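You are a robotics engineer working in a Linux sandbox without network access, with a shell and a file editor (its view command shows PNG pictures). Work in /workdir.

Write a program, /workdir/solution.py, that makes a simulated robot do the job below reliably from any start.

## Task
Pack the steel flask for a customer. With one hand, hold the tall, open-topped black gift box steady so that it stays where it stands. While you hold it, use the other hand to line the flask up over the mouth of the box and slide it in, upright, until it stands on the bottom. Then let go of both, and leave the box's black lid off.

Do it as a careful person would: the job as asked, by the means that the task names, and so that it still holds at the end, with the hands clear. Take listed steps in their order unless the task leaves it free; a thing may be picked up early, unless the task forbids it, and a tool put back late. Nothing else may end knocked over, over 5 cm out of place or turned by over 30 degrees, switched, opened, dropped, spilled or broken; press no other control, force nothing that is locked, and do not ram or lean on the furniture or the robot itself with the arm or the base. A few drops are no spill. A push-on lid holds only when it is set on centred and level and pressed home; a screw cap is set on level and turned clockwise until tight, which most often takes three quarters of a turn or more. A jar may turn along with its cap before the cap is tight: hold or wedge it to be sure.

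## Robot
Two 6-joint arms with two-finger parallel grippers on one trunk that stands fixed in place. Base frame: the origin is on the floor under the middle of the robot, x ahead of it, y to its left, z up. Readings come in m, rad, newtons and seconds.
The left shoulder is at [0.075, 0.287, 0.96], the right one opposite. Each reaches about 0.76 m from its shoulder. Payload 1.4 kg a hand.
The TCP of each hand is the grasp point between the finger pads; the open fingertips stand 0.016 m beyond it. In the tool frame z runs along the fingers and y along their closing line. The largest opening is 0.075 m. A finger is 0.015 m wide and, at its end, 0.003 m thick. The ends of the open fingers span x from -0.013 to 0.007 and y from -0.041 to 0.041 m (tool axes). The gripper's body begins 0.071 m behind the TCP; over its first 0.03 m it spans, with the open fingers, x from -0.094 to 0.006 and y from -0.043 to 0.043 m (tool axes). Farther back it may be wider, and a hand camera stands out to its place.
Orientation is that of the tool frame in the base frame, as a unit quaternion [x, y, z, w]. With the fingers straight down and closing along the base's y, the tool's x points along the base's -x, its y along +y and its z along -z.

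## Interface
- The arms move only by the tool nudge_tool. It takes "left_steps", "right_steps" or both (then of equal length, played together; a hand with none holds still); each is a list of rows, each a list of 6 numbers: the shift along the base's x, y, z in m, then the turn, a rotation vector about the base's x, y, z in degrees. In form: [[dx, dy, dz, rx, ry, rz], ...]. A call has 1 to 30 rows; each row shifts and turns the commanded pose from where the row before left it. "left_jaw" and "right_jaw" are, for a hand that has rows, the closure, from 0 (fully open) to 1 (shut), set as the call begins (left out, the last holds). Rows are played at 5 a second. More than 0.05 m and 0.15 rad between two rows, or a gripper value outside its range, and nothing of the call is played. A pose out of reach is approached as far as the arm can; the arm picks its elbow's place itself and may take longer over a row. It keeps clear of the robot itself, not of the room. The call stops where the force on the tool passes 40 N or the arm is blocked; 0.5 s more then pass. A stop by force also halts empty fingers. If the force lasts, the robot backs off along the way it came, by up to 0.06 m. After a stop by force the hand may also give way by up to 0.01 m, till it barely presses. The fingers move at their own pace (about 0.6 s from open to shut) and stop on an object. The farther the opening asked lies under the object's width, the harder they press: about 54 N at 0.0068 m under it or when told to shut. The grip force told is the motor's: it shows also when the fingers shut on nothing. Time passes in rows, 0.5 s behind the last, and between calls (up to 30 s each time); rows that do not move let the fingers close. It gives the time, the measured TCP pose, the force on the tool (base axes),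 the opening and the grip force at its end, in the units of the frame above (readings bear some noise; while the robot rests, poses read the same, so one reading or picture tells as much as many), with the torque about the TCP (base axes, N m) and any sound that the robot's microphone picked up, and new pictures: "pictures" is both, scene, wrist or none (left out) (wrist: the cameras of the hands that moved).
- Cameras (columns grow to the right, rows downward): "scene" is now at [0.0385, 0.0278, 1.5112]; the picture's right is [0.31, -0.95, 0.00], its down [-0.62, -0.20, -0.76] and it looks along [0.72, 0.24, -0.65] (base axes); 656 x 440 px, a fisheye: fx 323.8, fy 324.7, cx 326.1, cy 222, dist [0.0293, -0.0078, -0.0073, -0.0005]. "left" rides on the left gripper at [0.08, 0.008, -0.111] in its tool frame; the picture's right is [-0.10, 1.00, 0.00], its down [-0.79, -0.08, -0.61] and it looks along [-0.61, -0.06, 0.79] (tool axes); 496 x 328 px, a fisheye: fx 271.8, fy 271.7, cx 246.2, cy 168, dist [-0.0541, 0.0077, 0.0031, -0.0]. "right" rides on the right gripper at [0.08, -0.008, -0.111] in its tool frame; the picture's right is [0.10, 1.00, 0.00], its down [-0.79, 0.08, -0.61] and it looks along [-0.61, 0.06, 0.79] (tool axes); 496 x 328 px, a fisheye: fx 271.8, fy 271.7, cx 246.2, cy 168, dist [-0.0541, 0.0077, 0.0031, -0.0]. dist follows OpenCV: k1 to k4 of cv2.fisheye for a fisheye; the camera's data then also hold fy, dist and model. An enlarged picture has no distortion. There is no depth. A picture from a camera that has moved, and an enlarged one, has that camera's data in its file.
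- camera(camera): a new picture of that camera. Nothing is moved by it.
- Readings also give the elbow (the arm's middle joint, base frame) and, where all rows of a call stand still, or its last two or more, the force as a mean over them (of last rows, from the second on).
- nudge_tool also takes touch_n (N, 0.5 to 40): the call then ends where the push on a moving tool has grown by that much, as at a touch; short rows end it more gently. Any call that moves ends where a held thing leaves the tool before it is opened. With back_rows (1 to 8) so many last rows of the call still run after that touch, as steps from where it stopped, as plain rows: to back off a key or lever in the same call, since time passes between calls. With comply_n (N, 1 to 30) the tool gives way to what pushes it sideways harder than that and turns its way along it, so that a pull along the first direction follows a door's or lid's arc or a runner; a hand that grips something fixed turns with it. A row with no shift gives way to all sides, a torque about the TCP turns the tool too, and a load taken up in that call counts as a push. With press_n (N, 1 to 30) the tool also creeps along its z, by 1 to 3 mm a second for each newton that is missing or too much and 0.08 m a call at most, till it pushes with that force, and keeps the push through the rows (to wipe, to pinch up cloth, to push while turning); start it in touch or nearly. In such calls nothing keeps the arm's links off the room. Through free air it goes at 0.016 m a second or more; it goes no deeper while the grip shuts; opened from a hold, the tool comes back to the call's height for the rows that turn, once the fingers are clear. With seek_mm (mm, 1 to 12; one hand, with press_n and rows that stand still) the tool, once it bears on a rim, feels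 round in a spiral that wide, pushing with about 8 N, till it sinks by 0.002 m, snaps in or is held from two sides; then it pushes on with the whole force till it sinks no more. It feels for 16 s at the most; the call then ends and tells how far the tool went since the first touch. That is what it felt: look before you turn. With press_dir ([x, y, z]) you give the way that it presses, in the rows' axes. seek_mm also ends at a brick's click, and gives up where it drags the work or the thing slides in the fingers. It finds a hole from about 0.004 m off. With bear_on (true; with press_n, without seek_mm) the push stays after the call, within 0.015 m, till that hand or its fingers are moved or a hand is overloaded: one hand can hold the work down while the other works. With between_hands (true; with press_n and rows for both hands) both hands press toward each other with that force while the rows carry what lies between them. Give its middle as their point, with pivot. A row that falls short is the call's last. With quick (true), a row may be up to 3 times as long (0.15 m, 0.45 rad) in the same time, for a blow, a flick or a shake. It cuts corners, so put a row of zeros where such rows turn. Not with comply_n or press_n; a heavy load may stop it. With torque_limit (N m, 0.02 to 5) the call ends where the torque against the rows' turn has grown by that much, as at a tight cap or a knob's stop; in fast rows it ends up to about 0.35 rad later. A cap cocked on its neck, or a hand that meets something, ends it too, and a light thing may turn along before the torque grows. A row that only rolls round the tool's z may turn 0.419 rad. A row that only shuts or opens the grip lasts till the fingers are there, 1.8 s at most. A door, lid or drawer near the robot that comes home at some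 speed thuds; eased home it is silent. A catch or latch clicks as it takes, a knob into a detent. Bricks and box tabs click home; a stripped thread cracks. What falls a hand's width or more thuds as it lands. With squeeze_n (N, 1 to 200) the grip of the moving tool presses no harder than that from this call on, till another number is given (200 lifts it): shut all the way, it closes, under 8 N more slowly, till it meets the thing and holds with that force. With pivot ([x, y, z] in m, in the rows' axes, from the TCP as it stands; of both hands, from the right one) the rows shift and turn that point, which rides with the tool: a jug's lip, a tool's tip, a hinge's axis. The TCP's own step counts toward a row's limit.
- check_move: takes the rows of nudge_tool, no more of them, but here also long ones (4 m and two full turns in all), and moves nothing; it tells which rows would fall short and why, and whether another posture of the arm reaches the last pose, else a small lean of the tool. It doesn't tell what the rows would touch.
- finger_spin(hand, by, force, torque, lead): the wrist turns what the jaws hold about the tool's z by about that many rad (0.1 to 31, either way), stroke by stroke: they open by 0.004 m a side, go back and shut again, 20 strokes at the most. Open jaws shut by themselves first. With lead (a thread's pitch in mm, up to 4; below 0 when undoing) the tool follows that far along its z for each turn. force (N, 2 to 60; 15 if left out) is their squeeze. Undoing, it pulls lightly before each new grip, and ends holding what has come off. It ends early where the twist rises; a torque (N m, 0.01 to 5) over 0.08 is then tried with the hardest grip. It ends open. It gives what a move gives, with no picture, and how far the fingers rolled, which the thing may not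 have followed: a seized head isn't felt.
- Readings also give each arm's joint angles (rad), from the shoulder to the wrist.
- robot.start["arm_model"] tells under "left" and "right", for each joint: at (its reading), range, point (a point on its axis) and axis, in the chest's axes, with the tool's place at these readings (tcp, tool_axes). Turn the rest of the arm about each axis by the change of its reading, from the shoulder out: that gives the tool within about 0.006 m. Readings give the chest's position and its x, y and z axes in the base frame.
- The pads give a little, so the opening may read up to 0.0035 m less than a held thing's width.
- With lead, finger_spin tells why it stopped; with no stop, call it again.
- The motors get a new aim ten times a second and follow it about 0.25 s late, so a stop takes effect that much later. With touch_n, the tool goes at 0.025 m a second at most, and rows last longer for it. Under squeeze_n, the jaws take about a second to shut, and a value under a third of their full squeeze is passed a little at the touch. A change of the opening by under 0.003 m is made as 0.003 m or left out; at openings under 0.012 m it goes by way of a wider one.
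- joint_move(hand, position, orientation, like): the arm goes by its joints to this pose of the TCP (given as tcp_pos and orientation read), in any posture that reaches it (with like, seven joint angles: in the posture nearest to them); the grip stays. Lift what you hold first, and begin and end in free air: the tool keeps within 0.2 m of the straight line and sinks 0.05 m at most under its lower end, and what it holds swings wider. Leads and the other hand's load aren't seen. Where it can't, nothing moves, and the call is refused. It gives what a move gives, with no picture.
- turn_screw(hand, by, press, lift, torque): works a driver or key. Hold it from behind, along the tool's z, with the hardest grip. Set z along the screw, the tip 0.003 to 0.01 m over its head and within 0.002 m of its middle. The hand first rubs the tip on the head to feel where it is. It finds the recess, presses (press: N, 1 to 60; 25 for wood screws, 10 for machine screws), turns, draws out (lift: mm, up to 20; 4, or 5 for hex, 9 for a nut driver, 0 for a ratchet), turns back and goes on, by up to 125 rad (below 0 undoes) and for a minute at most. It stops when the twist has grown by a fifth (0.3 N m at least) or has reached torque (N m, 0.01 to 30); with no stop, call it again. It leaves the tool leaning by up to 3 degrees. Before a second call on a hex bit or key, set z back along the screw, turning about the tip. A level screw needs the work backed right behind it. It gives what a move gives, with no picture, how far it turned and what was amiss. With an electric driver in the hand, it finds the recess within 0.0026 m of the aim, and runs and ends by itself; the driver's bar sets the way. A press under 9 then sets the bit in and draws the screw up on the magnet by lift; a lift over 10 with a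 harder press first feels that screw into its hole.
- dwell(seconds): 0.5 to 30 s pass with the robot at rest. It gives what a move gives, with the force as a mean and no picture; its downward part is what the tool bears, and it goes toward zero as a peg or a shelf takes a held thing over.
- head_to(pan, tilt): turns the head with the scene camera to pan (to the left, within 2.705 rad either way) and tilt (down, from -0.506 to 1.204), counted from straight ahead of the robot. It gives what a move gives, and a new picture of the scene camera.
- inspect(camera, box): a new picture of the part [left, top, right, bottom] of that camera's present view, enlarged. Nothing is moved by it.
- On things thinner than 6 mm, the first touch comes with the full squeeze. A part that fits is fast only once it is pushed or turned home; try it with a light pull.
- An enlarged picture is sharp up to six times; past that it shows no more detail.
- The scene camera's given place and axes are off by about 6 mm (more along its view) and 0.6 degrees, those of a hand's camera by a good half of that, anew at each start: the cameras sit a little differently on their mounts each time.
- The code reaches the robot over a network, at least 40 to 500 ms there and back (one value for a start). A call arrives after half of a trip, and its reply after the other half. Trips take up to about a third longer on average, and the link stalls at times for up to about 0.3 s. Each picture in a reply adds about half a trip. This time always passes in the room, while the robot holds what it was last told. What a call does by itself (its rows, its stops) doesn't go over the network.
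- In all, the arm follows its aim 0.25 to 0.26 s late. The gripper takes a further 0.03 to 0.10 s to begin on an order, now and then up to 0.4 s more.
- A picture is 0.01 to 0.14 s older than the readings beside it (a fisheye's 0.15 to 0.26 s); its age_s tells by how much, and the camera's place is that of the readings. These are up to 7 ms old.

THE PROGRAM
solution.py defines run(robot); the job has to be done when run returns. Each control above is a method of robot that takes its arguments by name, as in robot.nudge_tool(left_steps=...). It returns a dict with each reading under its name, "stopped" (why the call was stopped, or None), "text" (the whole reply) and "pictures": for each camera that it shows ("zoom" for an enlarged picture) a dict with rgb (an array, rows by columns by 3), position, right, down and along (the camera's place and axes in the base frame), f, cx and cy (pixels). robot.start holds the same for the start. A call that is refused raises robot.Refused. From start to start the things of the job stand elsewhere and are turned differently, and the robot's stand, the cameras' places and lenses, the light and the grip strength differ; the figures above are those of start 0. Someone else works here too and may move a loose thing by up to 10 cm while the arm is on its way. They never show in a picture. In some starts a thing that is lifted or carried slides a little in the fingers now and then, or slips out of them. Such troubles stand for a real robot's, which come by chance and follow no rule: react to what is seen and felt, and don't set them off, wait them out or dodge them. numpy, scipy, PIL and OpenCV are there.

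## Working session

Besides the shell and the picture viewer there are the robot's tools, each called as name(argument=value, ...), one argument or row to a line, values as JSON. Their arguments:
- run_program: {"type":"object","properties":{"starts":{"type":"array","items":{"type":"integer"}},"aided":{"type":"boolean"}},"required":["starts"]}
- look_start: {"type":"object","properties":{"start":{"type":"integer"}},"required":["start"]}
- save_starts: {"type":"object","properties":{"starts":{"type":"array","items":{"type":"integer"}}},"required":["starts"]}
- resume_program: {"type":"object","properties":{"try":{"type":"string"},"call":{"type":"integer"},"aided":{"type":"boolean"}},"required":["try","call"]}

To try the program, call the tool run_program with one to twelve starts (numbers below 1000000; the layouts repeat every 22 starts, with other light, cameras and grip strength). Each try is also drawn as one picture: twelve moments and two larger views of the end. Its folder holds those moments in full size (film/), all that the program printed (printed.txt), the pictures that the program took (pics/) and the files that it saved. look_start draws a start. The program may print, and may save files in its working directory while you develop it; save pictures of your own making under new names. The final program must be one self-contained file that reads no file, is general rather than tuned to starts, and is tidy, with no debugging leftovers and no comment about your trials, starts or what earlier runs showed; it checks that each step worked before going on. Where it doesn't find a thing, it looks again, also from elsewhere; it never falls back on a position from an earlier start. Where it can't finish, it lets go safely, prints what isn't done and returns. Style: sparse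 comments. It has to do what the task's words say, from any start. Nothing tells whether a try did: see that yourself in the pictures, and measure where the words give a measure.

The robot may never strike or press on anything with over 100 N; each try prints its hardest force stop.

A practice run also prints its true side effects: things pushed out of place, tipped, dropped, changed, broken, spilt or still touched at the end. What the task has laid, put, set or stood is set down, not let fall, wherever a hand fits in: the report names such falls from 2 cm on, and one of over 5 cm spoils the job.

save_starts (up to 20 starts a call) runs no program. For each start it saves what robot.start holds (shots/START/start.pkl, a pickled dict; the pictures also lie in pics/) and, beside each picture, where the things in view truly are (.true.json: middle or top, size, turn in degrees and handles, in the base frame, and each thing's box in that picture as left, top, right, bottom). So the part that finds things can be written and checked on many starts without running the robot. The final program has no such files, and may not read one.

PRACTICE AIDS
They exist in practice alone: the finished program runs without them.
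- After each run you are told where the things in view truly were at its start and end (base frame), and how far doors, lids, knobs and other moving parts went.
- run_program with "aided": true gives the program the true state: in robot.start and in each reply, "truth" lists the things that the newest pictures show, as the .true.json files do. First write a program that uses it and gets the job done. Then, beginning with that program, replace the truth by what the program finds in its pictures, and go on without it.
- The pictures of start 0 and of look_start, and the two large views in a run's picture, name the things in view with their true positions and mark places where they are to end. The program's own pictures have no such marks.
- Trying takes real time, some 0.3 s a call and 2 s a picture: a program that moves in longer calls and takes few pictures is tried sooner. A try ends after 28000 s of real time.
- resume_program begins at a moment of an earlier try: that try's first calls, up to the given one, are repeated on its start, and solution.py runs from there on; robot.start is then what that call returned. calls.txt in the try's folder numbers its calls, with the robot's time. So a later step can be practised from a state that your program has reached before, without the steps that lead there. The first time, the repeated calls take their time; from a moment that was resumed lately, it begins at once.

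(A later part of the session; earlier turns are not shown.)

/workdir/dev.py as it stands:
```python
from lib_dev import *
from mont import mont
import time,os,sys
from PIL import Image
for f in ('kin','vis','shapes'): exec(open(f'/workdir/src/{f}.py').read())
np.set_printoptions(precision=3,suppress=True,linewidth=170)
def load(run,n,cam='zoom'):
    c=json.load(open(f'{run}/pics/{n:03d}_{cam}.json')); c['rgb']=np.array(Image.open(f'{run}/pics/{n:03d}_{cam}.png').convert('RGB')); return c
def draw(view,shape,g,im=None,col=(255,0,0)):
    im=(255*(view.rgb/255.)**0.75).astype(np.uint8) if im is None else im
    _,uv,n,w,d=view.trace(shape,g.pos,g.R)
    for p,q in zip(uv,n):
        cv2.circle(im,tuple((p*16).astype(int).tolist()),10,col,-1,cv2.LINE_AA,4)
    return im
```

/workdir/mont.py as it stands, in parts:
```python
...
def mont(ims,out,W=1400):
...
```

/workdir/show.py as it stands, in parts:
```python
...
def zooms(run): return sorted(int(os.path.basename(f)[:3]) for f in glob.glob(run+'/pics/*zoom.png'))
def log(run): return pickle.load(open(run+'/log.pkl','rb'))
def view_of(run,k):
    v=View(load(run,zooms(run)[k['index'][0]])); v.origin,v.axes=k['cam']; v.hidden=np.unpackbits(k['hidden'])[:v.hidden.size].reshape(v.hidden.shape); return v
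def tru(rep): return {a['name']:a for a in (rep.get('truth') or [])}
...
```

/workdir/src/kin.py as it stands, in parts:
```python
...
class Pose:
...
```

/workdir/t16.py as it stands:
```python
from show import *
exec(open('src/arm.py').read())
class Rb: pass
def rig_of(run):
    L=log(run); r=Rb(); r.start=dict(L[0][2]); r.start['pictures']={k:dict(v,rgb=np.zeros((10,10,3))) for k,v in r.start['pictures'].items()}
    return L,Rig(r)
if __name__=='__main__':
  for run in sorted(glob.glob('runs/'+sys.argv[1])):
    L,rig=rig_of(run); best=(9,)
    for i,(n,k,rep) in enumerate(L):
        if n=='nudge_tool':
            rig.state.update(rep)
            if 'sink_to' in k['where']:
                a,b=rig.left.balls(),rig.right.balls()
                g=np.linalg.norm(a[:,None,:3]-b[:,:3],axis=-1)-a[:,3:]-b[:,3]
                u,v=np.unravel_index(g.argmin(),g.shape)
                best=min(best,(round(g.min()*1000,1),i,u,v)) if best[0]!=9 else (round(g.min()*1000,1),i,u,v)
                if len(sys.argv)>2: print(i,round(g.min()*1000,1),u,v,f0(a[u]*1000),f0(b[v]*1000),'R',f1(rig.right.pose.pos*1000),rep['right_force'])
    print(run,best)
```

run_program(
  starts=[110,122,113,116,123,126,127,128,129,130,131,117],
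  aided=true,
)

```text
start 110: the program ran to its end; ended at 158 s after 103 calls; force stops 0; side effects: none; picture: runs/011_start110/film.png
truly, at the start (base frame, m): tall gift box middle [0.619, -0.17, 0.893], turned -99.0 degrees; steel flask middle [0.429, 0.184, 0.898], turned -168.0 degrees; black box lid middle [0.546, -0.275, 0.827], turned -97.0 degrees; parcel scale tare button middle [0.604, -0.454, 0.824], slid to -0.0 (shut 0.0, open 0.002); souvenir stamp middle [0.694, 0.044, 0.844], turned -87.0 degrees
truly, at the end (base frame, m): tall gift box middle [0.62, -0.171, 0.893], turned -100.0 degrees; steel flask middle [0.623, -0.167, 0.9], turned -157.0 degrees; tall gift box inside top [0.62, -0.171, 0.807], turned -100.0 degrees; black box lid middle [0.546, -0.275, 0.827], turned -97.0 degrees; glass pen middle [0.592, 0.48, 0.834], turned -97.0 degrees; parcel scale tare button middle [0.604, -0.454, 0.824], slid to -0.0 (shut 0.0, open 0.002); pen box middle [0.592, 0.48, 0.823], turned -97.0 degrees; pen box lid middle [0.592, 0.48, 0.816], turned -97.0 degrees; glass pen middle [0.601, 0.525, 0.834], turned -97.0 degrees; pen box middle [0.599, 0.525, 0.823], turned -97.0 degrees; pen box lid middle [0.599, 0.525, 0.816], turned -97.0 degrees; glass pen middle [0.605, 0.57, 0.834], turned -97.0 degrees; pen box middle [0.607, 0.569, 0.823], turned -97.0 degrees; pen box lid middle [0.607, 0.569, 0.816], turned -97.0 degrees; nib guard middle [0.674, 0.516, 0.837], turned -97.0 degrees; glass pen middle [0.605, 0.617, 0.834], turned -97.0 degrees
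truly, parts that move: parcel scale tare button slides from 0 (shut) to 2 (open) mm: -0 at the start, -0 to -0 on the way, -0 at the end; print key slides from 0 (shut) to 3 (open) mm: -0 at the start, -0 to -0 on the way, -0 at the end; printer power switch slides from 0 (shut) to 10 (open) mm: 0 at the start, 0 to 0 on the way, 0 at the end; ink pad lid turns from 0 (shut) to 120 (open) degrees: -0 at the start, -0 to -0 on the way, -0 at the end; printer lid turns from 0 (shut) to 105 (open) degrees: -0 at the start, -0 to -0 on the way, -0 at the end; bath start key slides from 0 (shut) to 3 (open) mm: -0 at the start, -0 to -0 on the way, -0 at the end; bath timer dial turns from 0 (shut) to 180 (open) degrees: 0 at the start, 0 to 0 on the way, 0 at the end
Done: the flask stands in the box.

start 122: the program ran to its end; ended at 185 s after 129 calls; force stops 0; side effects: none; picture: runs/011_start122/film.png
truly, at the start (base frame, m): tall gift box middle [0.411, -0.296, 0.893], turned 177.0 degrees; steel flask middle [0.528, 0.136, 0.898], turned -83.0 degrees; tall gift box inside top [0.411, -0.296, 0.807], turned 177.0 degrees; black box lid middle [0.539, -0.341, 0.826], turned -95.0 degrees
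truly, at the end (base frame, m): tall gift box middle [0.411, -0.293, 0.893], turned 178.0 degrees; steel flask middle [0.417, -0.292, 0.9], turned -132.0 degrees; glass pen middle [0.562, 0.416, 0.834], turned -95.0 degrees; glass pen middle [0.57, 0.46, 0.834], turned -95.0 degrees; pen box middle [0.562, 0.416, 0.822], turned -95.0 degrees; black box lid middle [0.539, -0.341, 0.826], turned -95.0 degrees; pen box middle [0.568, 0.461, 0.822], turned -95.0 degrees; glass pen middle [0.573, 0.505, 0.834], turned -95.0 degrees; pen box lid middle [0.562, 0.416, 0.815], turned -95.0 degrees; pen box lid middle [0.568, 0.461, 0.815], turned -95.0 degrees; pen box middle [0.575, 0.505, 0.822], turned -95.0 degrees; glass pen middle [0.571, 0.553, 0.834], turned -95.0 degrees; price card middle [0.754, 0.517, 1.007], turned -98.0 degrees; pen box lid middle [0.575, 0.505, 0.815], turned -95.0 degrees; pen box middle [0.573, 0.553, 0.822], turned -95.0 degrees; card holder middle [0.756, 0.517, 0.997], turned -98.0 degrees
truly, parts that move: parcel scale tare button slides from 0 (shut) to 2 (open) mm: -0 at the start, -0 to -0 on the way, -0 at the end; ink pad lid turns from 0 (shut) to 120 (open) degrees: -0 at the start, -0 to -0 on the way, -0 at the end
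Trouble: the right arm fell short
Trouble: the right arm fell short
Trouble: the right arm fell short
Trouble: the right arm fell short
Trouble: the right arm fell short
Trouble: the right arm fell short
Trouble: the right arm fell short
Not done: the flask isn't packed.

start 113: the program ran to its end; ended at 126 s after 85 calls; force stops 0; side effects: none; picture: runs/011_start113/film.png
truly, at the start (base frame, m): tall gift box middle [0.5, -0.054, 0.896], turned -18.0 degrees; steel flask middle [0.452, 0.195, 0.901], turned 144.0 degrees; tall gift box inside top [0.5, -0.054, 0.81], turned -18.0 degrees; souvenir stamp middle [0.684, 0.172, 0.847], turned -77.0 degrees; ink pad lid middle [0.693, 0.062, 0.824], turned to -0.0 degrees (shut 0.0, open 120.0)
truly, at the end (base frame, m): tall gift box middle [0.5, -0.055, 0.896], turned -16.0 degrees; steel flask middle [0.507, -0.056, 0.903], turned 84.0 degrees; glass pen middle [0.508, 0.583, 0.837], turned -87.0 degrees; pen box middle [0.508, 0.583, 0.826], turned -87.0 degrees; pen box lid middle [0.508, 0.583, 0.819], turned -87.0 degrees; glass pen middle [0.509, 0.629, 0.837], turned -87.0 degrees; pen box middle [0.507, 0.629, 0.826], turned -87.0 degrees; ink bottle cap middle [0.694, 0.618, 0.955], turned -77.0 degrees; pen box lid middle [0.507, 0.629, 0.819], turned -87.0 degrees; nib guard middle [0.582, 0.633, 0.84], turned -87.0 degrees; glass pen middle [0.505, 0.674, 0.837], turned -87.0 degrees; ink bottle middle [0.694, 0.618, 0.925], turned -77.0 degrees; pen box middle [0.507, 0.674, 0.826], turned -87.0 degrees; ink bottle cap middle [0.681, 0.679, 0.955], turned -59.0 degrees; price card middle [0.683, 0.712, 1.01], turned -90.0 degrees; card holder middle [0.685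, 0.712, 1.001], turned -90.0 degrees
truly, parts that move: ink pad lid turns from 0 (shut) to 120 (open) degrees: -0 at the start, -0 to -0 on the way, -0 at the end; parcel scale tare button slides from 0 (shut) to 2 (open) mm: -0 at the start, -0 to -0 on the way, -0 at the end; printer power switch slides from 0 (shut) to 10 (open) mm: 0 at the start, 0 to 0 on the way, 0 at the end; bath start key slides from 0 (shut) to 3 (open) mm: -0 at the start, -0 to -0 on the way, -0 at the end; print key slides from 0 (shut) to 3 (open) mm: -0 at the start, -0 to -0 on the way, -0 at the end; bath timer dial turns from 0 (shut) to 180 (open) degrees: 0 at the start, 0 to 0 on the way, 0 at the end
Done: the flask stands in the box.

start 116: the program ran to its end; ended at 141 s after 90 calls; force stops 0; side effects: none; picture: runs/011_start116/film.png
truly, at the start (base frame, m): tall gift box middle [0.503, -0.048, 0.888], turned 80.0 degrees; steel flask middle [0.475, 0.053, 0.893], turned -72.0 degrees; tall gift box inside top [0.503, -0.048, 0.802], turned 80.0 degrees; black box lid middle [0.639, -0.235, 0.821], turned -95.0 degrees
truly, at the end (base frame, m): tall gift box middle [0.505, -0.049, 0.888], turned 80.0 degrees; steel flask middle [0.509, -0.047, 0.895], turned -60.0 degrees; black box lid middle [0.639, -0.235, 0.821], turned -95.0 degrees; parcel scale tare button middle [0.702, -0.412, 0.819], slid to -0.0 (shut 0.0, open 0.002)
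truly, parts that move: parcel scale tare button slides from 0 (shut) to 2 (open) mm: -0 at the start, -0 to -0 on the way, -0 at the end; ink pad lid turns from 0 (shut) to 120 (open) degrees: -0 at the start, -0 to -0 on the way, -0 at the end
Done: the flask stands in the box.

start 123: the program ran to its end; ended at 123 s after 84 calls; force stops 0; side effects: none; picture: runs/011_start123/film.png
truly, at the start (base frame, m): tall gift box middle [0.494, -0.066, 0.891], turned 64.0 degrees; steel flask middle [0.335, 0.12, 0.896], turned 36.0 degrees; black box lid middle [0.508, -0.255, 0.825], turned -90.0 degrees; ink pad lid middle [0.622, -0.031, 0.819], turned to -0.0 degrees (shut 0.0, open 120.0); souvenir stamp middle [0.62, 0.079, 0.842], turned -80.0 degrees; ink pad middle [0.625, -0.031, 0.809], turned -90.0 degrees; writing board middle [0.631, 0.199, 0.804], turned -94.0 degrees; parcel scale tare button middle [0.585, -0.426, 0.822], slid to -0.0 (shut 0.0, open 0.002)
truly, at the end (base frame, m): tall gift box middle [0.494, -0.066, 0.891], turned 64.0 degrees; steel flask middle [0.499, -0.064, 0.898], turned 48.0 degrees; glass pen middle [0.472, 0.501, 0.833], turned -90.0 degrees; ink bottle cap middle [0.659, 0.524, 0.95], turned -80.0 degrees; pen box middle [0.472, 0.501, 0.821], turned -90.0 degrees; price card middle [0.655, 0.618, 1.005], turned -93.0 degrees; glass pen middle [0.476, 0.547, 0.833], turned -90.0 degrees; pen box lid middle [0.472, 0.501, 0.814], turned -90.0 degrees; ink bottle cap middle [0.651, 0.585, 0.95], turned -62.0 degrees; card holder middle [0.657, 0.618, 0.996], turned -93.0 degrees; pen box middle [0.474, 0.547, 0.821], turned -90.0 degrees; ink bottle middle [0.659, 0.524, 0.92],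 turned -80.0 degrees; glass pen middle [0.475, 0.592, 0.833], turned -90.0 degrees; pen box lid middle [0.474, 0.547, 0.814], turned -90.0 degrees; nib guard middle [0.549, 0.546, 0.835], turned -90.0 degrees; price card middle [0.594, 0.611, 0.888], turned -90.0 degrees
truly, parts that move: ink pad lid turns from 0 (shut) to 120 (open) degrees: -0 at the start, -0 to -0 on the way, -0 at the end; parcel scale tare button slides from 0 (shut) to 2 (open) mm: -0 at the start, -0 to -0 on the way, -0 at the end; printer power switch slides from 0 (shut) to 10 (open) mm: 0 at the start, 0 to 0 on the way, 0 at the end; bath start key slides from 0 (shut) to 3 (open) mm: -0 at the start, -0 to -0 on the way, -0 at the end; print key slides from 0 (shut) to 3 (open) mm: -0 at the start, -0 to -0 on the way, -0 at the end; bath timer dial turns from 0 (shut) to 180 (open) degrees: 0 at the start, 0 to 0 on the way, 0 at the end; printer lid turns from 0 (shut) to 105 (open) degrees: -0 at the start, -0 to -0 on the way, -0 at the end; bath lid turns from 0 (shut) to 105 (open) degrees: -0 at the start, -0 to -0 on the way, -0 at the end
Done: the flask stands in the box.

start 126: the program ran to its end; ended at 135 s after 81 calls; force stops 0; side effects: none; picture: runs/011_start126/film.png
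truly, at the start (base frame, m): tall gift box middle [0.46, -0.183, 0.886], turned 51.0 degrees; steel flask middle [0.371, 0.136, 0.891], turned 75.0 degrees; tall gift box inside top [0.46, -0.183, 0.8], turned 51.0 degrees; black box lid middle [0.582, -0.23, 0.82], turned -86.0 degrees; souvenir stamp middle [0.668, 0.112, 0.837], turned -76.0 degrees; ink pad lid middle [0.678, 0.002, 0.814], turned to -0.0 degrees (shut 0.0, open 120.0)
truly, at the end (base frame, m): tall gift box middle [0.461, -0.184, 0.886], turned 51.0 degrees; steel flask middle [0.465, -0.183, 0.893], turned 74.0 degrees; glass pen middle [0.487, 0.521, 0.827], turned -86.0 degrees; pen box middle [0.487, 0.521, 0.816], turned -86.0 degrees; ink bottle cap middle [0.672, 0.558, 0.945], turned -76.0 degrees; glass pen middle [0.488, 0.567, 0.827], turned -86.0 degrees; pen box lid middle [0.487, 0.521, 0.809], turned -86.0 degrees; pen box middle [0.486, 0.566, 0.816], turned -86.0 degrees; price card middle [0.661, 0.652, 1.0], turned -89.0 degrees; ink bottle cap middle [0.659, 0.618, 0.945], turned -58.0 degrees; pen box lid middle [0.486, 0.566, 0.809], turned -86.0 degrees; card holder middle [0.663, 0.652, 0.99], turned -89.0 degrees; glass pen middle [0.484, 0.611, 0.827], turned -86.0 degrees; nib guard middle [0.56, 0.572, 0.83], turned -86.0 degrees; ink bottle middle [0.672, 0.558, 0.915], turned -76.0 degrees; pen box middle [0.486, 0.612, 0.816], turned -86.0 degrees
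truly, parts that move: ink pad lid turns from 0 (shut) to 120 (open) degrees: -0 at the start, -0 to -0 on the way, -0 at the end; parcel scale tare button slides from 0 (shut) to 2 (open) mm: -0 at the start, -0 to -0 on the way, -0 at the end; print key slides from 0 (shut) to 3 (open) mm: -0 at the start, -0 to -0 on the way, -0 at the end; printer power switch slides from 0 (shut) to 10 (open) mm: 0 at the start, 0 to 0 on the way, 0 at the end
Done: the flask stands in the box.

start 127: the program ran to its end; ended at 116 s after 81 calls; force stops 0; side effects: none; picture: runs/011_start127/film.png
truly, at the start (base frame, m): tall gift box middle [0.425, 0.007, 0.883], turned -135.0 degrees; steel flask middle [0.487, 0.215, 0.888], turned 109.0 degrees; tall gift box inside top [0.425, 0.007, 0.797], turned -135.0 degrees; black box lid middle [0.583, -0.212, 0.816], turned -88.0 degrees; souvenir stamp middle [0.684, 0.126, 0.834], turned -78.0 degrees
truly, at the end (base frame, m): tall gift box middle [0.426, 0.004, 0.883], turned -136.0 degrees; steel flask middle [0.43, 0.01, 0.89], turned 79.0 degrees; glass pen middle [0.52, 0.542, 0.824], turned -88.0 degrees; pen box middle [0.52, 0.542, 0.812], turned -88.0 degrees; pen box lid middle [0.52, 0.542, 0.805], turned -88.0 degrees; glass pen middle [0.523, 0.588, 0.824], turned -88.0 degrees; pen box middle [0.521, 0.588, 0.812], turned -88.0 degrees; ink bottle cap middle [0.707, 0.572, 0.941], turned -78.0 degrees; pen box lid middle [0.521, 0.588, 0.805], turned -88.0 degrees; glass pen middle [0.52, 0.633, 0.824], turned -88.0 degrees; nib guard middle [0.596, 0.59, 0.827], turned -88.0 degrees; price card middle [0.699, 0.665, 0.997], turned -91.0 degrees; pen box middle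 [0.522, 0.633, 0.812], turned -88.0 degrees; ink bottle cap middle [0.696, 0.632, 0.941], turned -60.0 degrees; card holder middle [0.701, 0.665, 0.987], turned -91.0 degrees; ink bottle middle [0.707, 0.572, 0.911], turned -78.0 degrees
truly, parts that move: ink pad lid turns from 0 (shut) to 120 (open) degrees: -0 at the start, -0 to -0 on the way, -0 at the end; bath timer dial turns from 0 (shut) to 180 (open) degrees: 0 at the start, 0 to 0 on the way, 0 at the end; parcel scale tare button slides from 0 (shut) to 2 (open) mm: -0 at the start, -0 to -0 on the way, -0 at the end
Done: the flask stands in the box.

start 128: the program ran to its end; ended at 123 s after 86 calls; force stops 0; side effects: none; picture: runs/011_start128/film.png
truly, at the start (base frame, m): tall gift box middle [0.349, -0.128, 0.883], turned 12.0 degrees; steel flask middle [0.493, 0.134, 0.888], turned -141.0 degrees; black box lid middle [0.54, -0.247, 0.816], turned -85.0 degrees; souvenir stamp middle [0.619, 0.097, 0.834], turned -75.0 degrees; ink pad lid middle [0.631, -0.013, 0.81], turned to -0.0 degrees (shut 0.0, open 120.0); ink pad middle [0.634, -0.012, 0.801], turned -85.0 degrees; writing board middle [0.618, 0.217, 0.796], turned -89.0 degrees
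truly, at the end (base frame, m): tall gift box middle [0.347, -0.125, 0.883], turned 12.0 degrees; steel flask middle [0.345, -0.126, 0.89], turned 158.0 degrees; ink bottle cap middle [0.613, 0.543, 0.941], turned -75.0 degrees; price card middle [0.6, 0.636, 0.996], turned -88.0 degrees; card holder middle [0.601, 0.636, 0.987], turned -88.0 degrees; ink bottle cap middle [0.599, 0.603, 0.941], turned -57.0 degrees; glass pen middle [0.429, 0.502, 0.824], turned -85.0 degrees; ink bottle middle [0.613, 0.543, 0.911], turned -75.0 degrees; glass pen middle [0.428, 0.547, 0.824], turned -85.0 degrees; pen box middle [0.429, 0.502, 0.812], turned -85.0 degrees; acrylic riser middle [0.631, 0.615, 0.923], turned -85.0 degrees; pen box lid middle [0.429, 0.502, 0.805], turned -85.0 degrees; price card middle [0.539, 0.623, 0.879], turned -85.0 degrees; pen box middle [0.426, 0.547, 0.812], turned -85.0 degrees; ink bottle middle [0.599, 0.603, 0.911], turned -57.0 degrees; ink bottle cap middle [0.566, 0.688, 0.941], turned -97.0 degrees
truly, parts that move: ink pad lid turns from 0 (shut) to 120 (open) degrees: -0 at the start, -0 to -0 on the way, -0 at the end; parcel scale tare button slides from 0 (shut) to 2 (open) mm: -0 at the start, -0 to -0 on the way, -0 at the end; bath timer dial turns from 0 (shut) to 180 (open) degrees: 0 at the start, 0 to 0 on the way, 0 at the end; bath start key slides from 0 (shut) to 3 (open) mm: -0 at the start, -0 to -0 on the way, -0 at the end; bath lid turns from 0 (shut) to 105 (open) degrees: -0 at the start, -0 to -0 on the way, -0 at the end
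Done: the flask stands in the box.

start 129: the program ran to its end; ended at 140 s after 82 calls; force stops 0; side effects: none; picture: runs/011_start129/film.png
truly, at the start (base frame, m): tall gift box middle [0.369, -0.088, 0.896], turned -11.0 degrees; steel flask middle [0.535, 0.119, 0.901], turned 99.0 degrees; black box lid middle [0.526, -0.275, 0.829], turned -94.0 degrees; ink pad lid middle [0.655, -0.059, 0.823], turned to -0.0 degrees (shut 0.0, open 120.0); ink pad middle [0.658, -0.059, 0.814], turned -94.0 degrees; souvenir stamp middle [0.66, 0.051, 0.847], turned -84.0 degrees
truly, at the end (base frame, m): tall gift box middle [0.368, -0.088, 0.896], turned -10.0 degrees; steel flask middle [0.374, -0.089, 0.903], turned 31.0 degrees; glass pen middle [0.539, 0.482, 0.837], turned -94.0 degrees; pen box middle [0.539, 0.482, 0.825], turned -94.0 degrees; glass pen middle [0.546, 0.526, 0.837], turned -94.0 degrees; pen box lid middle [0.539, 0.482, 0.818], turned -94.0 degrees; pen box middle [0.544, 0.527, 0.825], turned -94.0 degrees; pen box lid middle [0.544, 0.527, 0.818], turned -94.0 degrees; glass pen middle [0.548, 0.571, 0.837], turned -94.0 degrees; pen box middle [0.55, 0.571, 0.825], turned -94.0 degrees; ink bottle cap middle [0.727, 0.492, 0.954], turned -84.0 degrees; nib guard middle [0.619, 0.521, 0.839], turned -94.0 degrees; black box lid middle [0.526, -0.275, 0.829], turned -94.0 degrees; price card middle [0.729, 0.586, 1.009], turned -97.0 degrees; pen box lid middle [0.55, 0.571, 0.818], turned -94.0 degrees; ink bottle cap middle [0.723, 0.553, 0.954], turned -66.0 degrees
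truly, parts that move: ink pad lid turns from 0 (shut) to 120 (open) degrees: -0 at the start, -0 to -0 on the way, -0 at the end; parcel scale tare button slides from 0 (shut) to 2 (open) mm: -0 at the start, -0 to -0 on the way, -0 at the end; bath timer dial turns from 0 (shut) to 180 (open) degrees: 0 at the start, 0 to 0 on the way, 0 at the end; bath start key slides from 0 (shut) to 3 (open) mm: -0 at the start, -0 to -0 on the way, -0 at the end
Done: the flask stands in the box.

start 130: the program ran to its end; ended at 115 s after 79 calls; force stops 0; side effects: none; picture: runs/011_start130/film.png
truly, at the start (base frame, m): tall gift box middle [0.373, -0.108, 0.885], turned -124.0 degrees; steel flask middle [0.403, 0.244, 0.89], turned 16.0 degrees; tall gift box inside top [0.373, -0.108, 0.799], turned -124.0 degrees; black box lid middle [0.532, -0.233, 0.819], turned -84.0 degrees; souvenir stamp middle [0.604, 0.113, 0.836], turned -74.0 degrees; writing board middle [0.601, 0.233, 0.798], turned -88.0 degrees; ink pad lid middle [0.619, 0.003, 0.812], turned to -0.0 degrees (shut 0.0, open 120.0); ink pad middle [0.622, 0.004, 0.803], turned -84.0 degrees; writing board middle [0.59, 0.378, 0.798], turned -81.0 degrees; glass pen middle [0.407, 0.514, 0.826], turned -84.0 degrees; pen box middle [0.407, 0.514, 0.814], turned -84.0 degrees; pen box lid middle [0.407, 0.514, 0.808], turned -84.0 degrees
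truly, at the end (base frame, m): tall gift box middle [0.373, -0.108, 0.885], turned -125.0 degrees; steel flask middle [0.377, -0.108, 0.892], turned -8.0 degrees; ink bottle cap middle [0.59, 0.559, 0.943], turned -74.0 degrees; price card middle [0.575, 0.651, 0.999], turned -87.0 degrees; card holder middle [0.577, 0.652, 0.989], turned -87.0 degrees; ink bottle cap middle [0.574, 0.618, 0.943], turned -56.0 degrees; glass pen middle [0.407, 0.514, 0.826], turned -84.0 degrees; ink bottle middle [0.59, 0.559, 0.914], turned -74.0 degrees; pen box middle [0.407, 0.514, 0.814], turned -84.0 degrees; glass pen middle [0.405, 0.559, 0.826], turned -84.0 degrees; acrylic riser middle [0.607, 0.631, 0.925], turned -84.0 degrees; ink bottle middle [0.574, 0.618, 0.914], turned -56.0 degrees; price card middle [0.515, 0.637, 0.882], turned -84.0 degrees; pen box lid middle [0.407, 0.514, 0.808], turned -84.0 degrees; pen box middle [0.403, 0.559, 0.814], turned -84.0 degrees; ink bottle cap middle [0.584, 0.668, 0.943], turned -79.0 degrees
truly, parts that move: ink pad lid turns from 0 (shut) to 120 (open) degrees: -0 at the start, -0 to -0 on the way, -0 at the end; parcel scale tare button slides from 0 (shut) to 2 (open) mm: -0 at the start, -0 to -0 on the way, -0 at the end
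Done: the flask stands in the box.

start 131: the program ran to its end; ended at 118 s after 78 calls; force stops 0; side effects: none; picture: runs/011_start131/film.png
truly, at the start (base frame, m): tall gift box middle [0.55, 0.072, 0.898], turned -137.0 degrees; steel flask middle [0.453, 0.305, 0.903], turned 109.0 degrees; black box lid middle [0.574, -0.179, 0.831], turned -85.0 degrees; souvenir stamp middle [0.652, 0.165, 0.849], turned -75.0 degrees; writing board middle [0.651, 0.286, 0.811], turned -89.0 degrees; pen box middle [0.462, 0.57, 0.827], turned -85.0 degrees; glass pen middle [0.462, 0.57, 0.839], turned -85.0 degrees; pen box lid middle [0.462, 0.57, 0.82], turned -85.0 degrees; writing board middle [0.643, 0.43, 0.811], turned -82.0 degrees; pen box middle [0.459, 0.615, 0.827], turned -85.0 degrees; glass pen middle [0.461, 0.615, 0.839], turned -85.0 degrees; pen box lid middle [0.459, 0.615, 0.82], turned -85.0 degrees; ink pad lid middle [0.665, 0.056, 0.825], turned to -0.0 degrees (shut 0.0, open 120.0)
truly, at the end (base frame, m): tall gift box middle [0.55, 0.068, 0.898], turned -138.0 degrees; steel flask middle [0.557, 0.071, 0.905], turned 67.0 degrees; glass pen middle [0.462, 0.57, 0.839], turned -85.0 degrees; pen box middle [0.462, 0.57, 0.827], turned -85.0 degrees; ink bottle cap middle [0.646, 0.611, 0.956], turned -75.0 degrees; pen box lid middle [0.462, 0.57, 0.82], turned -85.0 degrees; glass pen middle [0.461, 0.615, 0.839], turned -85.0 degrees; pen box middle [0.459, 0.615, 0.827], turned -85.0 degrees; price card middle [0.632, 0.704, 1.011], turned -88.0 degrees; ink bottle cap middle [0.631, 0.671, 0.956], turned -57.0 degrees; ink bottle middle [0.646, 0.611, 0.926], turned -75.0 degrees; pen box lid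 middle [0.459, 0.615, 0.82], turned -85.0 degrees; nib guard middle [0.534, 0.622, 0.841], turned -85.0 degrees; card holder middle [0.634, 0.705, 1.002], turned -88.0 degrees; glass pen middle [0.456, 0.66, 0.839], turned -85.0 degrees; pen box middle [0.458, 0.66, 0.827], turned -85.0 degrees
truly, parts that move: ink pad lid turns from 0 (shut) to 120 (open) degrees: -0 at the start, -0 to -0 on the way, -0 at the end; parcel scale tare button slides from 0 (shut) to 2 (open) mm: -0 at the start, -0 to -0 on the way, -0 at the end; bath start key slides from 0 (shut) to 3 (open) mm: -0 at the start, -0 to -0 on the way, -0 at the end; bath timer dial turns from 0 (shut) to 180 (open) degrees: 0 at the start, 0 to 0 on the way, 0 at the end; printer power switch slides from 0 (shut) to 10 (open) mm: 0 at the start, 0 to 0 on the way, 0 at the end; print key slides from 0 (shut) to 3 (open) mm: -0 at the start, -0 to -0 on the way, -0 at the end; bath lid turns from 0 (shut) to 105 (open) degrees: -0 at the start, -0 to -0 on the way, -0 at the end
Done: the flask stands in the box.

start 117: the program ran to its end; ended at 361 s after 191 calls; force stops 0; side effects: none; picture: runs/011_start117/film.png
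truly, at the start (base frame, m): tall gift box middle [0.501, -0.045, 0.88], turned -178.0 degrees; steel flask middle [0.574, 0.059, 0.885], turned 142.0 degrees; black box lid middle [0.493, -0.286, 0.813], turned -97.0 degrees; ink pad lid middle [0.632, -0.077, 0.807], turned to -0.0 degrees (shut 0.0, open 120.0); ink pad middle [0.635, -0.077, 0.798], turned -97.0 degrees; souvenir stamp middle [0.643, 0.033, 0.831], turned -87.0 degrees; writing board middle [0.668, 0.151, 0.793], turned -101.0 degrees; pen box middle [0.543, 0.469, 0.809], turned -97.0 degrees
truly, at the end (base frame, m): tall gift box middle [0.501, -0.045, 0.88], turned -178.0 degrees; steel flask middle [0.642, -0.31, 0.817], turned 83.0 degrees; tall gift box inside top [0.501, -0.045, 0.794], turned -178.0 degrees; glass pen middle [0.543, 0.469, 0.821], turned -97.0 degrees; pen box middle [0.543, 0.469, 0.809], turned -97.0 degrees; glass pen middle [0.552, 0.514, 0.821], turned -97.0 degrees; pen box lid middle [0.543, 0.469, 0.802], turned -97.0 degrees; pen box middle [0.55, 0.514, 0.809], turned -97.0 degrees; pen box lid middle [0.55, 0.514, 0.802], turned -97.0 degrees; glass pen middle [0.557, 0.558, 0.821], turned -97.0 degrees; ink bottle cap middle [0.732, 0.47, 0.938], turned -87.0 degrees; pen box middle [0.559, 0.558, 0.809], turned -97.0 degrees; nib guard middle [0.625, 0.505, 0.824], turned -97.0 degrees; black box lid middle [0.493, -0.286, 0.813], turned -97.0 degrees; price card middle [0.739, 0.564, 0.994], turned -100.0 degrees; pen box lid middle [0.559, 0.558, 0.802], turned -97.0 degrees
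truly, parts that move: ink pad lid turns from 0 (shut) to 120 (open) degrees: -0 at the start, -0 to -0 on the way, -0 at the end; parcel scale tare button slides from 0 (shut) to 2 (open) mm: -0 at the start, -0 to -0 on the way, -0 at the end; bath timer dial turns from 0 (shut) to 180 (open) degrees: 0 at the start, 0 to 0 on the way, 0 at the end; printer power switch slides from 0 (shut) to 10 (open) mm: 0 at the start, 0 to 0 on the way, 0 at the end; bath start key slides from 0 (shut) to 3 (open) mm: -0 at the start, -0 to -0 on the way, -0 at the end; bath lid turns from 0 (shut) to 105 (open) degrees: -0 at the start, -0 to -0 on the way, -0 at the end; print key slides from 0 (shut) to 3 (open) mm: -0 at the start, -0 to -0 on the way, -0 at the end
Trouble: stopped in row 6 (left hand): the held thing left the tool; the commanded pose is now the measured one
Trouble: a thing isn't where it was
Trouble: a thing isn't where it was
Trouble: a thing isn't where it was
Trouble: a thing isn't where it was
Trouble: a thing isn't where it was
Trouble: a thing isn't where it was
Not done: the flask isn't packed.
```

```bash
cd /workdir; python3 show.py 011_start117 mTn 60 125 | cut -c1-170; echo; python3 show.py 011_start122 mn 175 215 | cut -c1-150
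```

```text
60    T left t box [501 -45 880] y-178 t0 flask [574 59 885] y142 t0
63 74s L settle [564 49 995] lag [-2 1 4] F [-3 2 -1] w75.0  
64    T left t box [501 -45 880] y-178 t0 flask [574 59 885] y142 t0
67 77s L settle [565 50 993] lag [-0 0 5] F [-2 1 1] w75.0  
69 78s L settle [565 50 993] lag [1 -0 7] F [2 1 2] w75.0  
71 79s L settle [563 50 989] lag [-0 0 4] F [1 -1 2] w75.0  
73 81s L settle [562 50 989] lag [-1 1 2] F [-2 0 1] w75.0  
75 82s L settle [563 50 991] lag [-1 0 2] F [0 1 1] w75.0  
76    T left t box [501 -45 880] y-178 t0 flask [574 59 885] y142 t0
79 86s L grip [563 50 991] lag [-0 0 3] F [-1 -0 1] w45.9  
80    T left t box [501 -45 880] y-178 t0 flask [574 58 885] y142 t0
83 88s L carry [561 51 995] lag [-3 2 -28] F [1 0 -5] w45.9  
84    T left t box [501 -45 880] y-178 t0 flask [563 62 888] y142 t4
86    held top=[-14.7 0.2 -5.3] axis=[-0.0 -15.0] same=0.577 new=0.599
88    trouble what=Trouble text=('stopped in row 6 (left hand): the held thing left the tool; the commanded pose is now the measured one',)
89 92s L carry [560 53 1199] lag [24 10 -18] F [1 -0 1] w0.0 stopped in row 6 (left hand): the held thing left the tool; the commanded pose is now the measured one 
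91 94s L open [560 53 1198] lag [0 -1 -1] F [2 -1 1] w74.5  
93 100s L travel [396 434 1158] lag [2 -1 -2] F [2 -0 2] w74.5  
94    T scene t box [501 -45 880] y-178 t0 flask [642 -310 817] y83 t91
97    packed at=[6.8 -4.8 12.4] box=0.579 cap=0.184
99    T scene t box [501 -45 880] y-178 t0 flask [642 -310 817] y83 t91
100    T scene t box [501 -45 880] y-178 t0 flask [642 -310 817] y83 t91
101    T scene t box [501 -45 880] y-178 t0 flask [642 -310 817] y83 t91
103    T scene t box [501 -45 880] y-178 t0 flask [642 -310 817] y83 t91
105    T scene t box [501 -45 880] y-178 t0 flask [642 -310 817] y83 t91
108    T scene t box [501 -45 880] y-178 t0 flask [642 -310 817] y83 t91
109    T scene t box [501 -45 880] y-178 t0 flask [642 -310 817] y83 t91
110    T scene t box [501 -45 880] y-178 t0 flask [642 -310 817] y83 t91
112    T scene t box [501 -45 880] y-178 t0 flask [642 -310 817] y83 t91
114    T scene t box [501 -45 880] y-178 t0 flask [642 -310 817] y83 t91
117    T scene t box [501 -45 880] y-178 t0 flask [642 -310 817] y83 t91
118    T scene t box [501 -45 880] y-178 t0 flask [642 -310 817] y83 t91
119    T scene t box [501 -45 880] y-178 t0 flask [642 -310 817] y83 t91
121    packing route=12.598 bearing=-38.411 yaw=-45.0 pitch=15.0 lean=0.0 swing=0.0
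124 129s L travel [518 66 1045] lag [1 1 2] F [-4 1 -2] w74.5  
125    T left t box [501 -45 880] y-178 t0 flask [642 -310 817] y83 t91

175 103s L release_flask [421 -308 1023] lag [1 0 -17] F [-0 -0 -3] w51.9  
177 104s L open [421 -308 1026] lag [1 0 -15] F [3 -3 -2] w75.0  
180 116s L travel [397 434 1164] lag [3 -1 4] F [3 -0 2] w75.0  
182 118s R open [376 -295 970] lag [-2 -1 -3] F [-0 0 -1] w75.0  
184 119s R free [328 -300 974] lag [2 -2 5] F [3 0 1] w75.0  
186    trouble what=Trouble text=('the right arm fell short',)
187 122s R travel [278 -300 1112] lag [-116 135 -48] F [3 -1 1] w75.0  SHORT
189 124s L open [397 434 1164] lag [3 -1 4] F [2 -0 2] w75.0  
191 125s R open [278 -300 1112] lag [-0 -0 0] F [1 -0 2] w75.0  
193    trouble what=Trouble text=('the right arm fell short',)
194 126s R travel [278 -301 1113] lag [-116 134 -47] F [1 -0 4] w75.0  SHORT
198    packed at=[6.8 1.1 12.2] box=0.756 cap=0.709
200 128s L open [397 434 1164] lag [3 -1 4] F [2 -0 3] w75.0  
202 130s R open [278 -301 1113] lag [0 0 0] F [1 -1 2] w75.0  
204    trouble what=Trouble text=('the right arm fell short',)
205 131s R travel [278 -300 1113] lag [-116 134 -47] F [-1 0 0] w75.0  SHORT
207 133s L open [397 434 1164] lag [3 -1 4] F [2 -0 2] w75.0  
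209 134s R open [278 -300 1113] lag [0 0 0] F [-0 -0 0] w75.0  
211    trouble what=Trouble text=('the right arm fell short',)
212 135s R travel [278 -300 1115] lag [-116 135 -45] F [1 -3 -1] w75.0  SHORT
```

```bash
cd /workdir && for s in 110 122 113 116 123 126 127 128 129 130 131; do echo "== $s" $(python3 show.py 011_start$s n | grep -E "held " | cut -d= -f2 | cut -d' ' -f1 | tr -d '[' ) '|' $(python3 show.py 011_start$s n | grep -E "mouth " | tail -1 | cut -d= -f2) $(python3 show.py 011_start$s n | grep -cE "blocked "); done
```

```text
== 110 -14.9 -15.9 -15.9 -15.9 -15.9 -15.9 -15.9 -15.9 -15.9 -13.6 | [4.6 -2.7 -165.9] tilt 0
== 122 -18.1 -18.1 -18.1 -18.9 -18.9 -18.9 -17.2 | [5.6 -0.5 -159.7] tilt 0
== 113 -14.8 -14.8 -14.8 -14.8 -14.8 -14.8 -14.8 | [8.5 1.4 -165.7] tilt 0
== 116 -16.5 -16.5 -15.6 -15.6 -15.6 -15.6 -15.6 | [1.3 -6.2 -159.1] tilt 0
== 123 -13.1 -13.1 -13.1 -13.1 -13.1 -13.1 -13.1 | [4.7 -3.1 -171.2] tilt 0
== 126 -13.3 -13.3 -13.3 -13.3 -13.3 -13.3 -13.3 | [3.1 -1.7 -170.8] tilt 0
== 127 -12.2 -13.2 -13.2 -13.2 -13.2 -13.2 -13.2 | [5.7 -2.8 -170.3] tilt 0
== 128 -14.2 -14.2 -14.2 -14.2 -14.2 -14.2 -14.2 -14.2 | [-1.8 2.0 -169.6] tilt 0
== 129 -12.5 -14.2 -14.1 -14.1 -14.1 -12.6 -12.6 -11.6 | [4.1 -0.9 -168.2] tilt 0
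== 130 -13.5 -13.5 -13.5 -13.5 -13.5 -13.5 -13.5 | [2.5 -2.7 -171.0] tilt 0
== 131 -14.8 -14.8 -14.8 -14.8 -14.8 -14.8 -14.8 | [6.6 -1.2 -168.0] tilt 0
```

View /workdir/runs/011_start117/film.png

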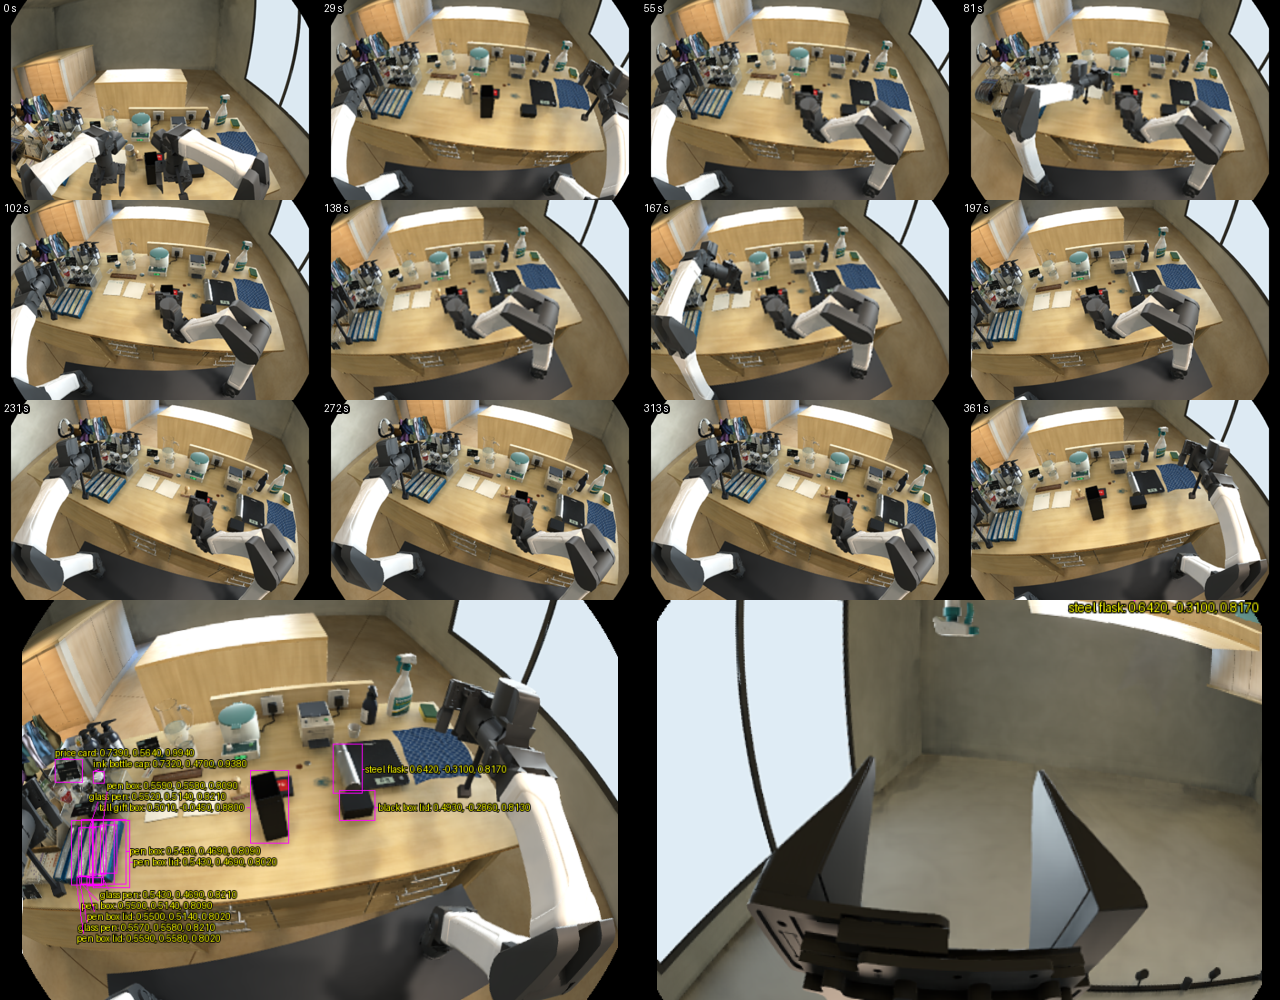

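```bash
cd /workdir
python3 - <<'EOF'
from t16 import *
L,rig=rig_of('runs/011_start122')
for i in (183,185,192):
    n,k,r=L[i]; print(r['text'][:330].replace('\n',' ')); print(r['right_joint angles']); 
print(np.array(L[185][1]['right_steps']).round(3)[:12]); print(np.array(L[192][1]['right_steps']).round(3)[:4])
# moved things
for run in sorted(glob.glob('runs/0[01]*')):
    try: L=log(run)
    except Exception: continue
    P=[]
    for n,k,r in L:
        if n=='nudge_tool' and 'left_jaw' in k and k['left_jaw']==1: break
        if r and 'steel flask' in tru(r): P.append(tru(r)['steel flask']['centre'])
    if P and np.ptp(P,axis=0).max()>0.003: print(run,np.ptp(P,axis=0))
EOF
```

```text
t: 119.4 left_tcp_pos: [0.3968, 0.4339, 1.1637] left_orientation: [-0.147, 0.76, 0.117, 0.622] left_force: [2.4, -0.3, 1.9] left_ft_torque: [0.05, -0.1, 0.01] left_width: 0.075 left_grasp_force: 0.1 left_joint angles: [-0.379, -0.508, 0.0, 2.061, 0.216, 1.569, 0.005] left_elbow: [-0.0409, 0.26, 1.1911] right_tcp_pos: [0.3278, -0
[-0.007, -0.946, 0.0, 2.82, 0.051, 1.538, -0.086]
t: 122.0 left_tcp_pos: [0.3968, 0.4339, 1.1637] left_orientation: [-0.147, 0.76, 0.117, 0.622] left_force: [2.6, 0.1, 1.6] left_ft_torque: [0.02, -0.09, -0.03] left_width: 0.075 left_grasp_force: 0.1 left_joint angles: [-0.379, -0.508, 0.0, 2.061, 0.216, 1.569, 0.005] left_elbow: [-0.0409, 0.26, 1.1911] right_tcp_pos: [0.2783, -
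[-0.017, -1.527, 0.0, 2.813, 0.049, 1.527, -0.086]
t: 126.3 left_tcp_pos: [0.3968, 0.4339, 1.1637] left_orientation: [-0.147, 0.76, 0.117, 0.622] left_force: [2.1, 0.0, 2.1] left_ft_torque: [0.0, -0.08, 0.02] left_width: 0.075 left_grasp_force: 0.1 left_joint angles: [-0.379, -0.508, 0.0, 2.061, 0.216, 1.569, 0.005] left_elbow: [-0.0409, 0.26, 1.1911] right_tcp_pos: [0.2782, -0.
[-0.019, -1.529, 0.0, 2.813, 0.045, 1.527, -0.087]
[[-0.    -0.001  0.012  0.101 -2.632 -0.141]
 [-0.    -0.001  0.012  0.101 -2.632 -0.141]
 [-0.003  0.     0.019 -0.032 -4.526 -0.   ]
 [-0.005  0.     0.019 -0.032 -4.526  0.   ]
 [-0.006  0.     0.019 -0.032 -4.526 -0.   ]
 [-0.008  0.     0.018 -0.032 -4.526 -0.   ]
 [-0.009  0.     0.017 -0.032 -4.526  0.   ]
 [-0.011  0.     0.017 -0.032 -4.526 -0.   ]
 [-0.012  0.     0.016 -0.032 -4.526  0.   ]
 [-0.013  0.     0.015 -0.032 -4.526  0.   ]
 [-0.014  0.     0.014 -0.032 -4.526 -0.   ]
 [-0.002 -0.002  0.005  0.126 -0.201 -0.519]]
[[-0.012 -0.     0.015 -0.124 -4.63  -0.072]
 [-0.014  0.     0.014 -0.086 -4.526 -0.   ]
 [-0.015  0.     0.013 -0.086 -4.526  0.   ]
 [-0.016  0.     0.012 -0.086 -4.526  0.   ]]
runs/008_start10 [0.026 0.118 0.068]
```

```bash
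cd /workdir && cat > t19.py <<'EOF'
from show import *
from collections import defaultdict
S=defaultdict(list)
for run in sorted(sum((glob.glob('runs/'+a) for a in sys.argv[1:]),[])):
    for i,(n,k,r) in enumerate(log(run)):
        if n=='search': S[(k['where'][-1],k['index'][1],k['shape'])].append((round(k['out'][3],2),run.split('start')[1]+':'+str(i)))
for k,v in S.items():
    v.sort(); print(k,len(v),'med',v[len(v)//2][0],' '.join(f'{a}@{b}' for a,b in v[:9]))
EOF
python3 t19.py '009*' '011*'; python3 show.py 011_start117 s 98 200
```

```text
('find', 'scene', 'box_outline') 20 med 0.81 0.65@2:13 0.69@117:13 0.69@7:13 0.7@11:13 0.71@9:13 0.73@110:13 0.74@122:13 0.78@126:13 0.78@129:13
('find', 'scene', 'flask_outline') 63 med 0.25 0.19@117:184 0.2@117:106 0.2@117:145 0.2@117:262 0.22@117:301 0.23@117:104 0.23@117:115 0.23@117:143 0.23@117:154
('sight', 'right', 'box_outline') 103 med 0.85 0.51@10:25 0.62@10:35 0.62@122:24 0.63@10:29 0.64@10:39 0.7@117:20 0.71@128:20 0.73@116:21 0.73@11:20
('hold_box', 'scene', 'box_outline') 20 med 0.72 0.48@11:40 0.52@8:45 0.54@15:45 0.58@7:44 0.6@117:44 0.61@129:41 0.69@113:46 0.69@122:40 0.7@110:43
('sight', 'left', 'flask_outline') 115 med 0.64 0.3@117:165 0.3@117:282 0.32@117:126 0.33@117:204 0.33@117:243 0.33@117:321 0.49@117:49 0.56@7:228 0.57@113:61
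('check_grip', 'left', 'flask_outline') 149 med 0.68 0.51@113:133 0.55@15:77 0.58@11:101 0.58@11:114 0.58@11:86 0.59@110:191 0.59@110:81 0.59@113:107 0.59@113:146
('measure', 'scene', 'box_outline') 108 med 0.71 0.34@11:117 0.37@11:104 0.37@11:130 0.37@129:103 0.4@129:116 0.42@129:142 0.46@7:325 0.47@7:312 0.47@8:117
('measure', 'scene', 'flask_outline') 128 med 0.58 0.07@110:85 0.07@130:78 0.16@126:80 0.3@11:80 0.4@110:169 0.45@110:182 0.46@122:145 0.46@14:84 0.47@123:129
('side_look', 'right', 'box_outline') 88 med 0.82 0.56@10:107 0.56@10:120 0.56@10:92 0.57@10:133 0.59@10:146 0.69@7:316 0.7@7:286 0.7@7:303 0.7@7:329
('side_look', 'right', 'flask_outline') 88 med 0.53 0.0@10:108 0.0@10:121 0.0@10:134 0.0@10:147 0.0@10:93 0.0@7:110 0.0@7:127 0.0@7:140 0.0@7:153
('mouth_look', 'left', 'box_outline') 92 med 0.55 0.28@110:209 0.32@127:149 0.32@131:147 0.32@15:163 0.34@116:175 0.34@2:148 0.37@8:158 0.37@9:173 0.38@116:186
('is_packed', 'scene', 'box_outline') 31 med 0.76 0.56@117:134 0.56@117:212 0.56@117:290 0.57@117:173 0.58@117:251 0.58@117:95 0.61@7:216 0.64@2:184 0.67@110:245
('is_packed', 'scene', 'cap_top_outline') 31 med 0.68 0.18@117:96 0.2@7:217 0.21@117:135 0.21@117:174 0.23@117:252 0.23@117:291 0.24@117:213 0.6@123:193 0.62@131:183
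102    scene flask d [5.5 2.9 -4.8] [0.1 -0.0 0.0] s0.25
104    scene flask d [2.0 -1.7 1.2] [-0.2 -0.2 0.1] s0.23
106    scene flask d [-0.8 -0.2 5.9] [0.3 -0.1 -0.0] s0.20
111    scene flask d [1.3 0.0 -1.0] [0.3 0.2 0.0] s0.24
113    scene flask d [3.7 2.8 -4.5] [-0.1 -0.2 -0.0] s0.24
115    scene flask d [-1.8 -2.1 -3.4] [0.3 0.3 -0.0] s0.23
120    scene flask d [-6.3 -1.2 -5.6] [0.9 0.1 0.1] s0.44
126    left flask d [12.0 -24.5 11.6] [-1.3 -5.1 -0.2] s0.32
134    scene box d [3.5 5.3 0.3] [-0.0 -0.0 -0.4] s0.56
135    scene cap_top d [6.5 3.1 0.5] [-0.0 -0.0 0.0] s0.21
141    scene flask d [4.8 2.6 -4.2] [0.1 -0.0 0.0] s0.25
143    scene flask d [-4.1 2.2 2.8] [-0.2 -0.1 0.0] s0.23
145    scene flask d [-3.0 -2.2 2.2] [-0.1 0.2 -0.0] s0.20
150    scene flask d [1.3 0.1 -1.1] [0.3 0.2 0.1] s0.24
152    scene flask d [4.1 3.1 -4.7] [-0.1 -0.2 -0.0] s0.25
154    scene flask d [-1.8 -2.1 3.2] [0.2 0.4 0.0] s0.23
159    scene flask d [-8.1 -1.3 -7.2] [0.8 0.1 -0.0] s0.47
165    left flask d [18.2 -15.2 9.7] [-0.6 -4.8 -0.1] s0.30
173    scene box d [3.6 5.4 0.2] [0.0 -0.0 -0.3] s0.57
174    scene cap_top d [6.5 6.4 0.4] [0.0 0.0 -0.0] s0.21
180    scene flask d [2.5 1.5 -2.6] [-0.1 -0.2 0.0] s0.24
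182    scene flask d [3.5 -2.1 0.2] [-0.3 -0.2 0.1] s0.24
184    scene flask d [-3.6 -2.6 2.7] [-0.0 0.2 0.0] s0.19
189    scene flask d [0.8 -0.3 -0.8] [0.3 0.2 0.0] s0.24
191    scene flask d [2.1 1.7 -2.1] [-0.2 -0.1 -0.0] s0.23
193    scene flask d [0.4 -0.0 -1.0] [0.3 0.3 -0.1] s0.23
198    scene flask d [-6.4 -1.2 -7.1] [0.9 0.1 0.1] s0.47
```

```bash
cd /workdir && python3 - <<'EOF'
from show import *
run='runs/011_start117'; L=log(run); Z=zooms(run)
k=L[120][1]; v=view_of(run,k); im=draw(v,flask_outline,Pose(*k['out'][:2])); im[cv2.Canny(v.hidden*255,1,1)>0]=(0,200,255)
ims=[im]+[load(run,Z[L[i][2]['pictures']['zoom']['index'][0]])['rgb'] for i in (100,117)]
print([a.shape for a in ims])
mont([cv2.resize(a,(460,460),interpolation=cv2.INTER_AREA) for a in ims],'pics/m.png')
for run in sorted(glob.glob('runs/009*')+glob.glob('runs/011*')):
    print([round(k['out'][3],2) for n,k,r in log(run) if n=='search' and k['where'][-1]=='find' and k['shape']=='flask_outline'][:3],end=' ')
EOF
```

```text
[(656, 656, 3), (656, 656, 3), (656, 656, 3)]
[0.55] [0.58] [0.58] [0.59] [0.63] [0.59, 0.59] [0.58] [0.57] [0.55] [0.58] [0.59] [0.59, 0.25, 0.23] [0.64] [0.59] [0.57] [0.58] [0.57] [0.57] [0.56] [0.59] 
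```

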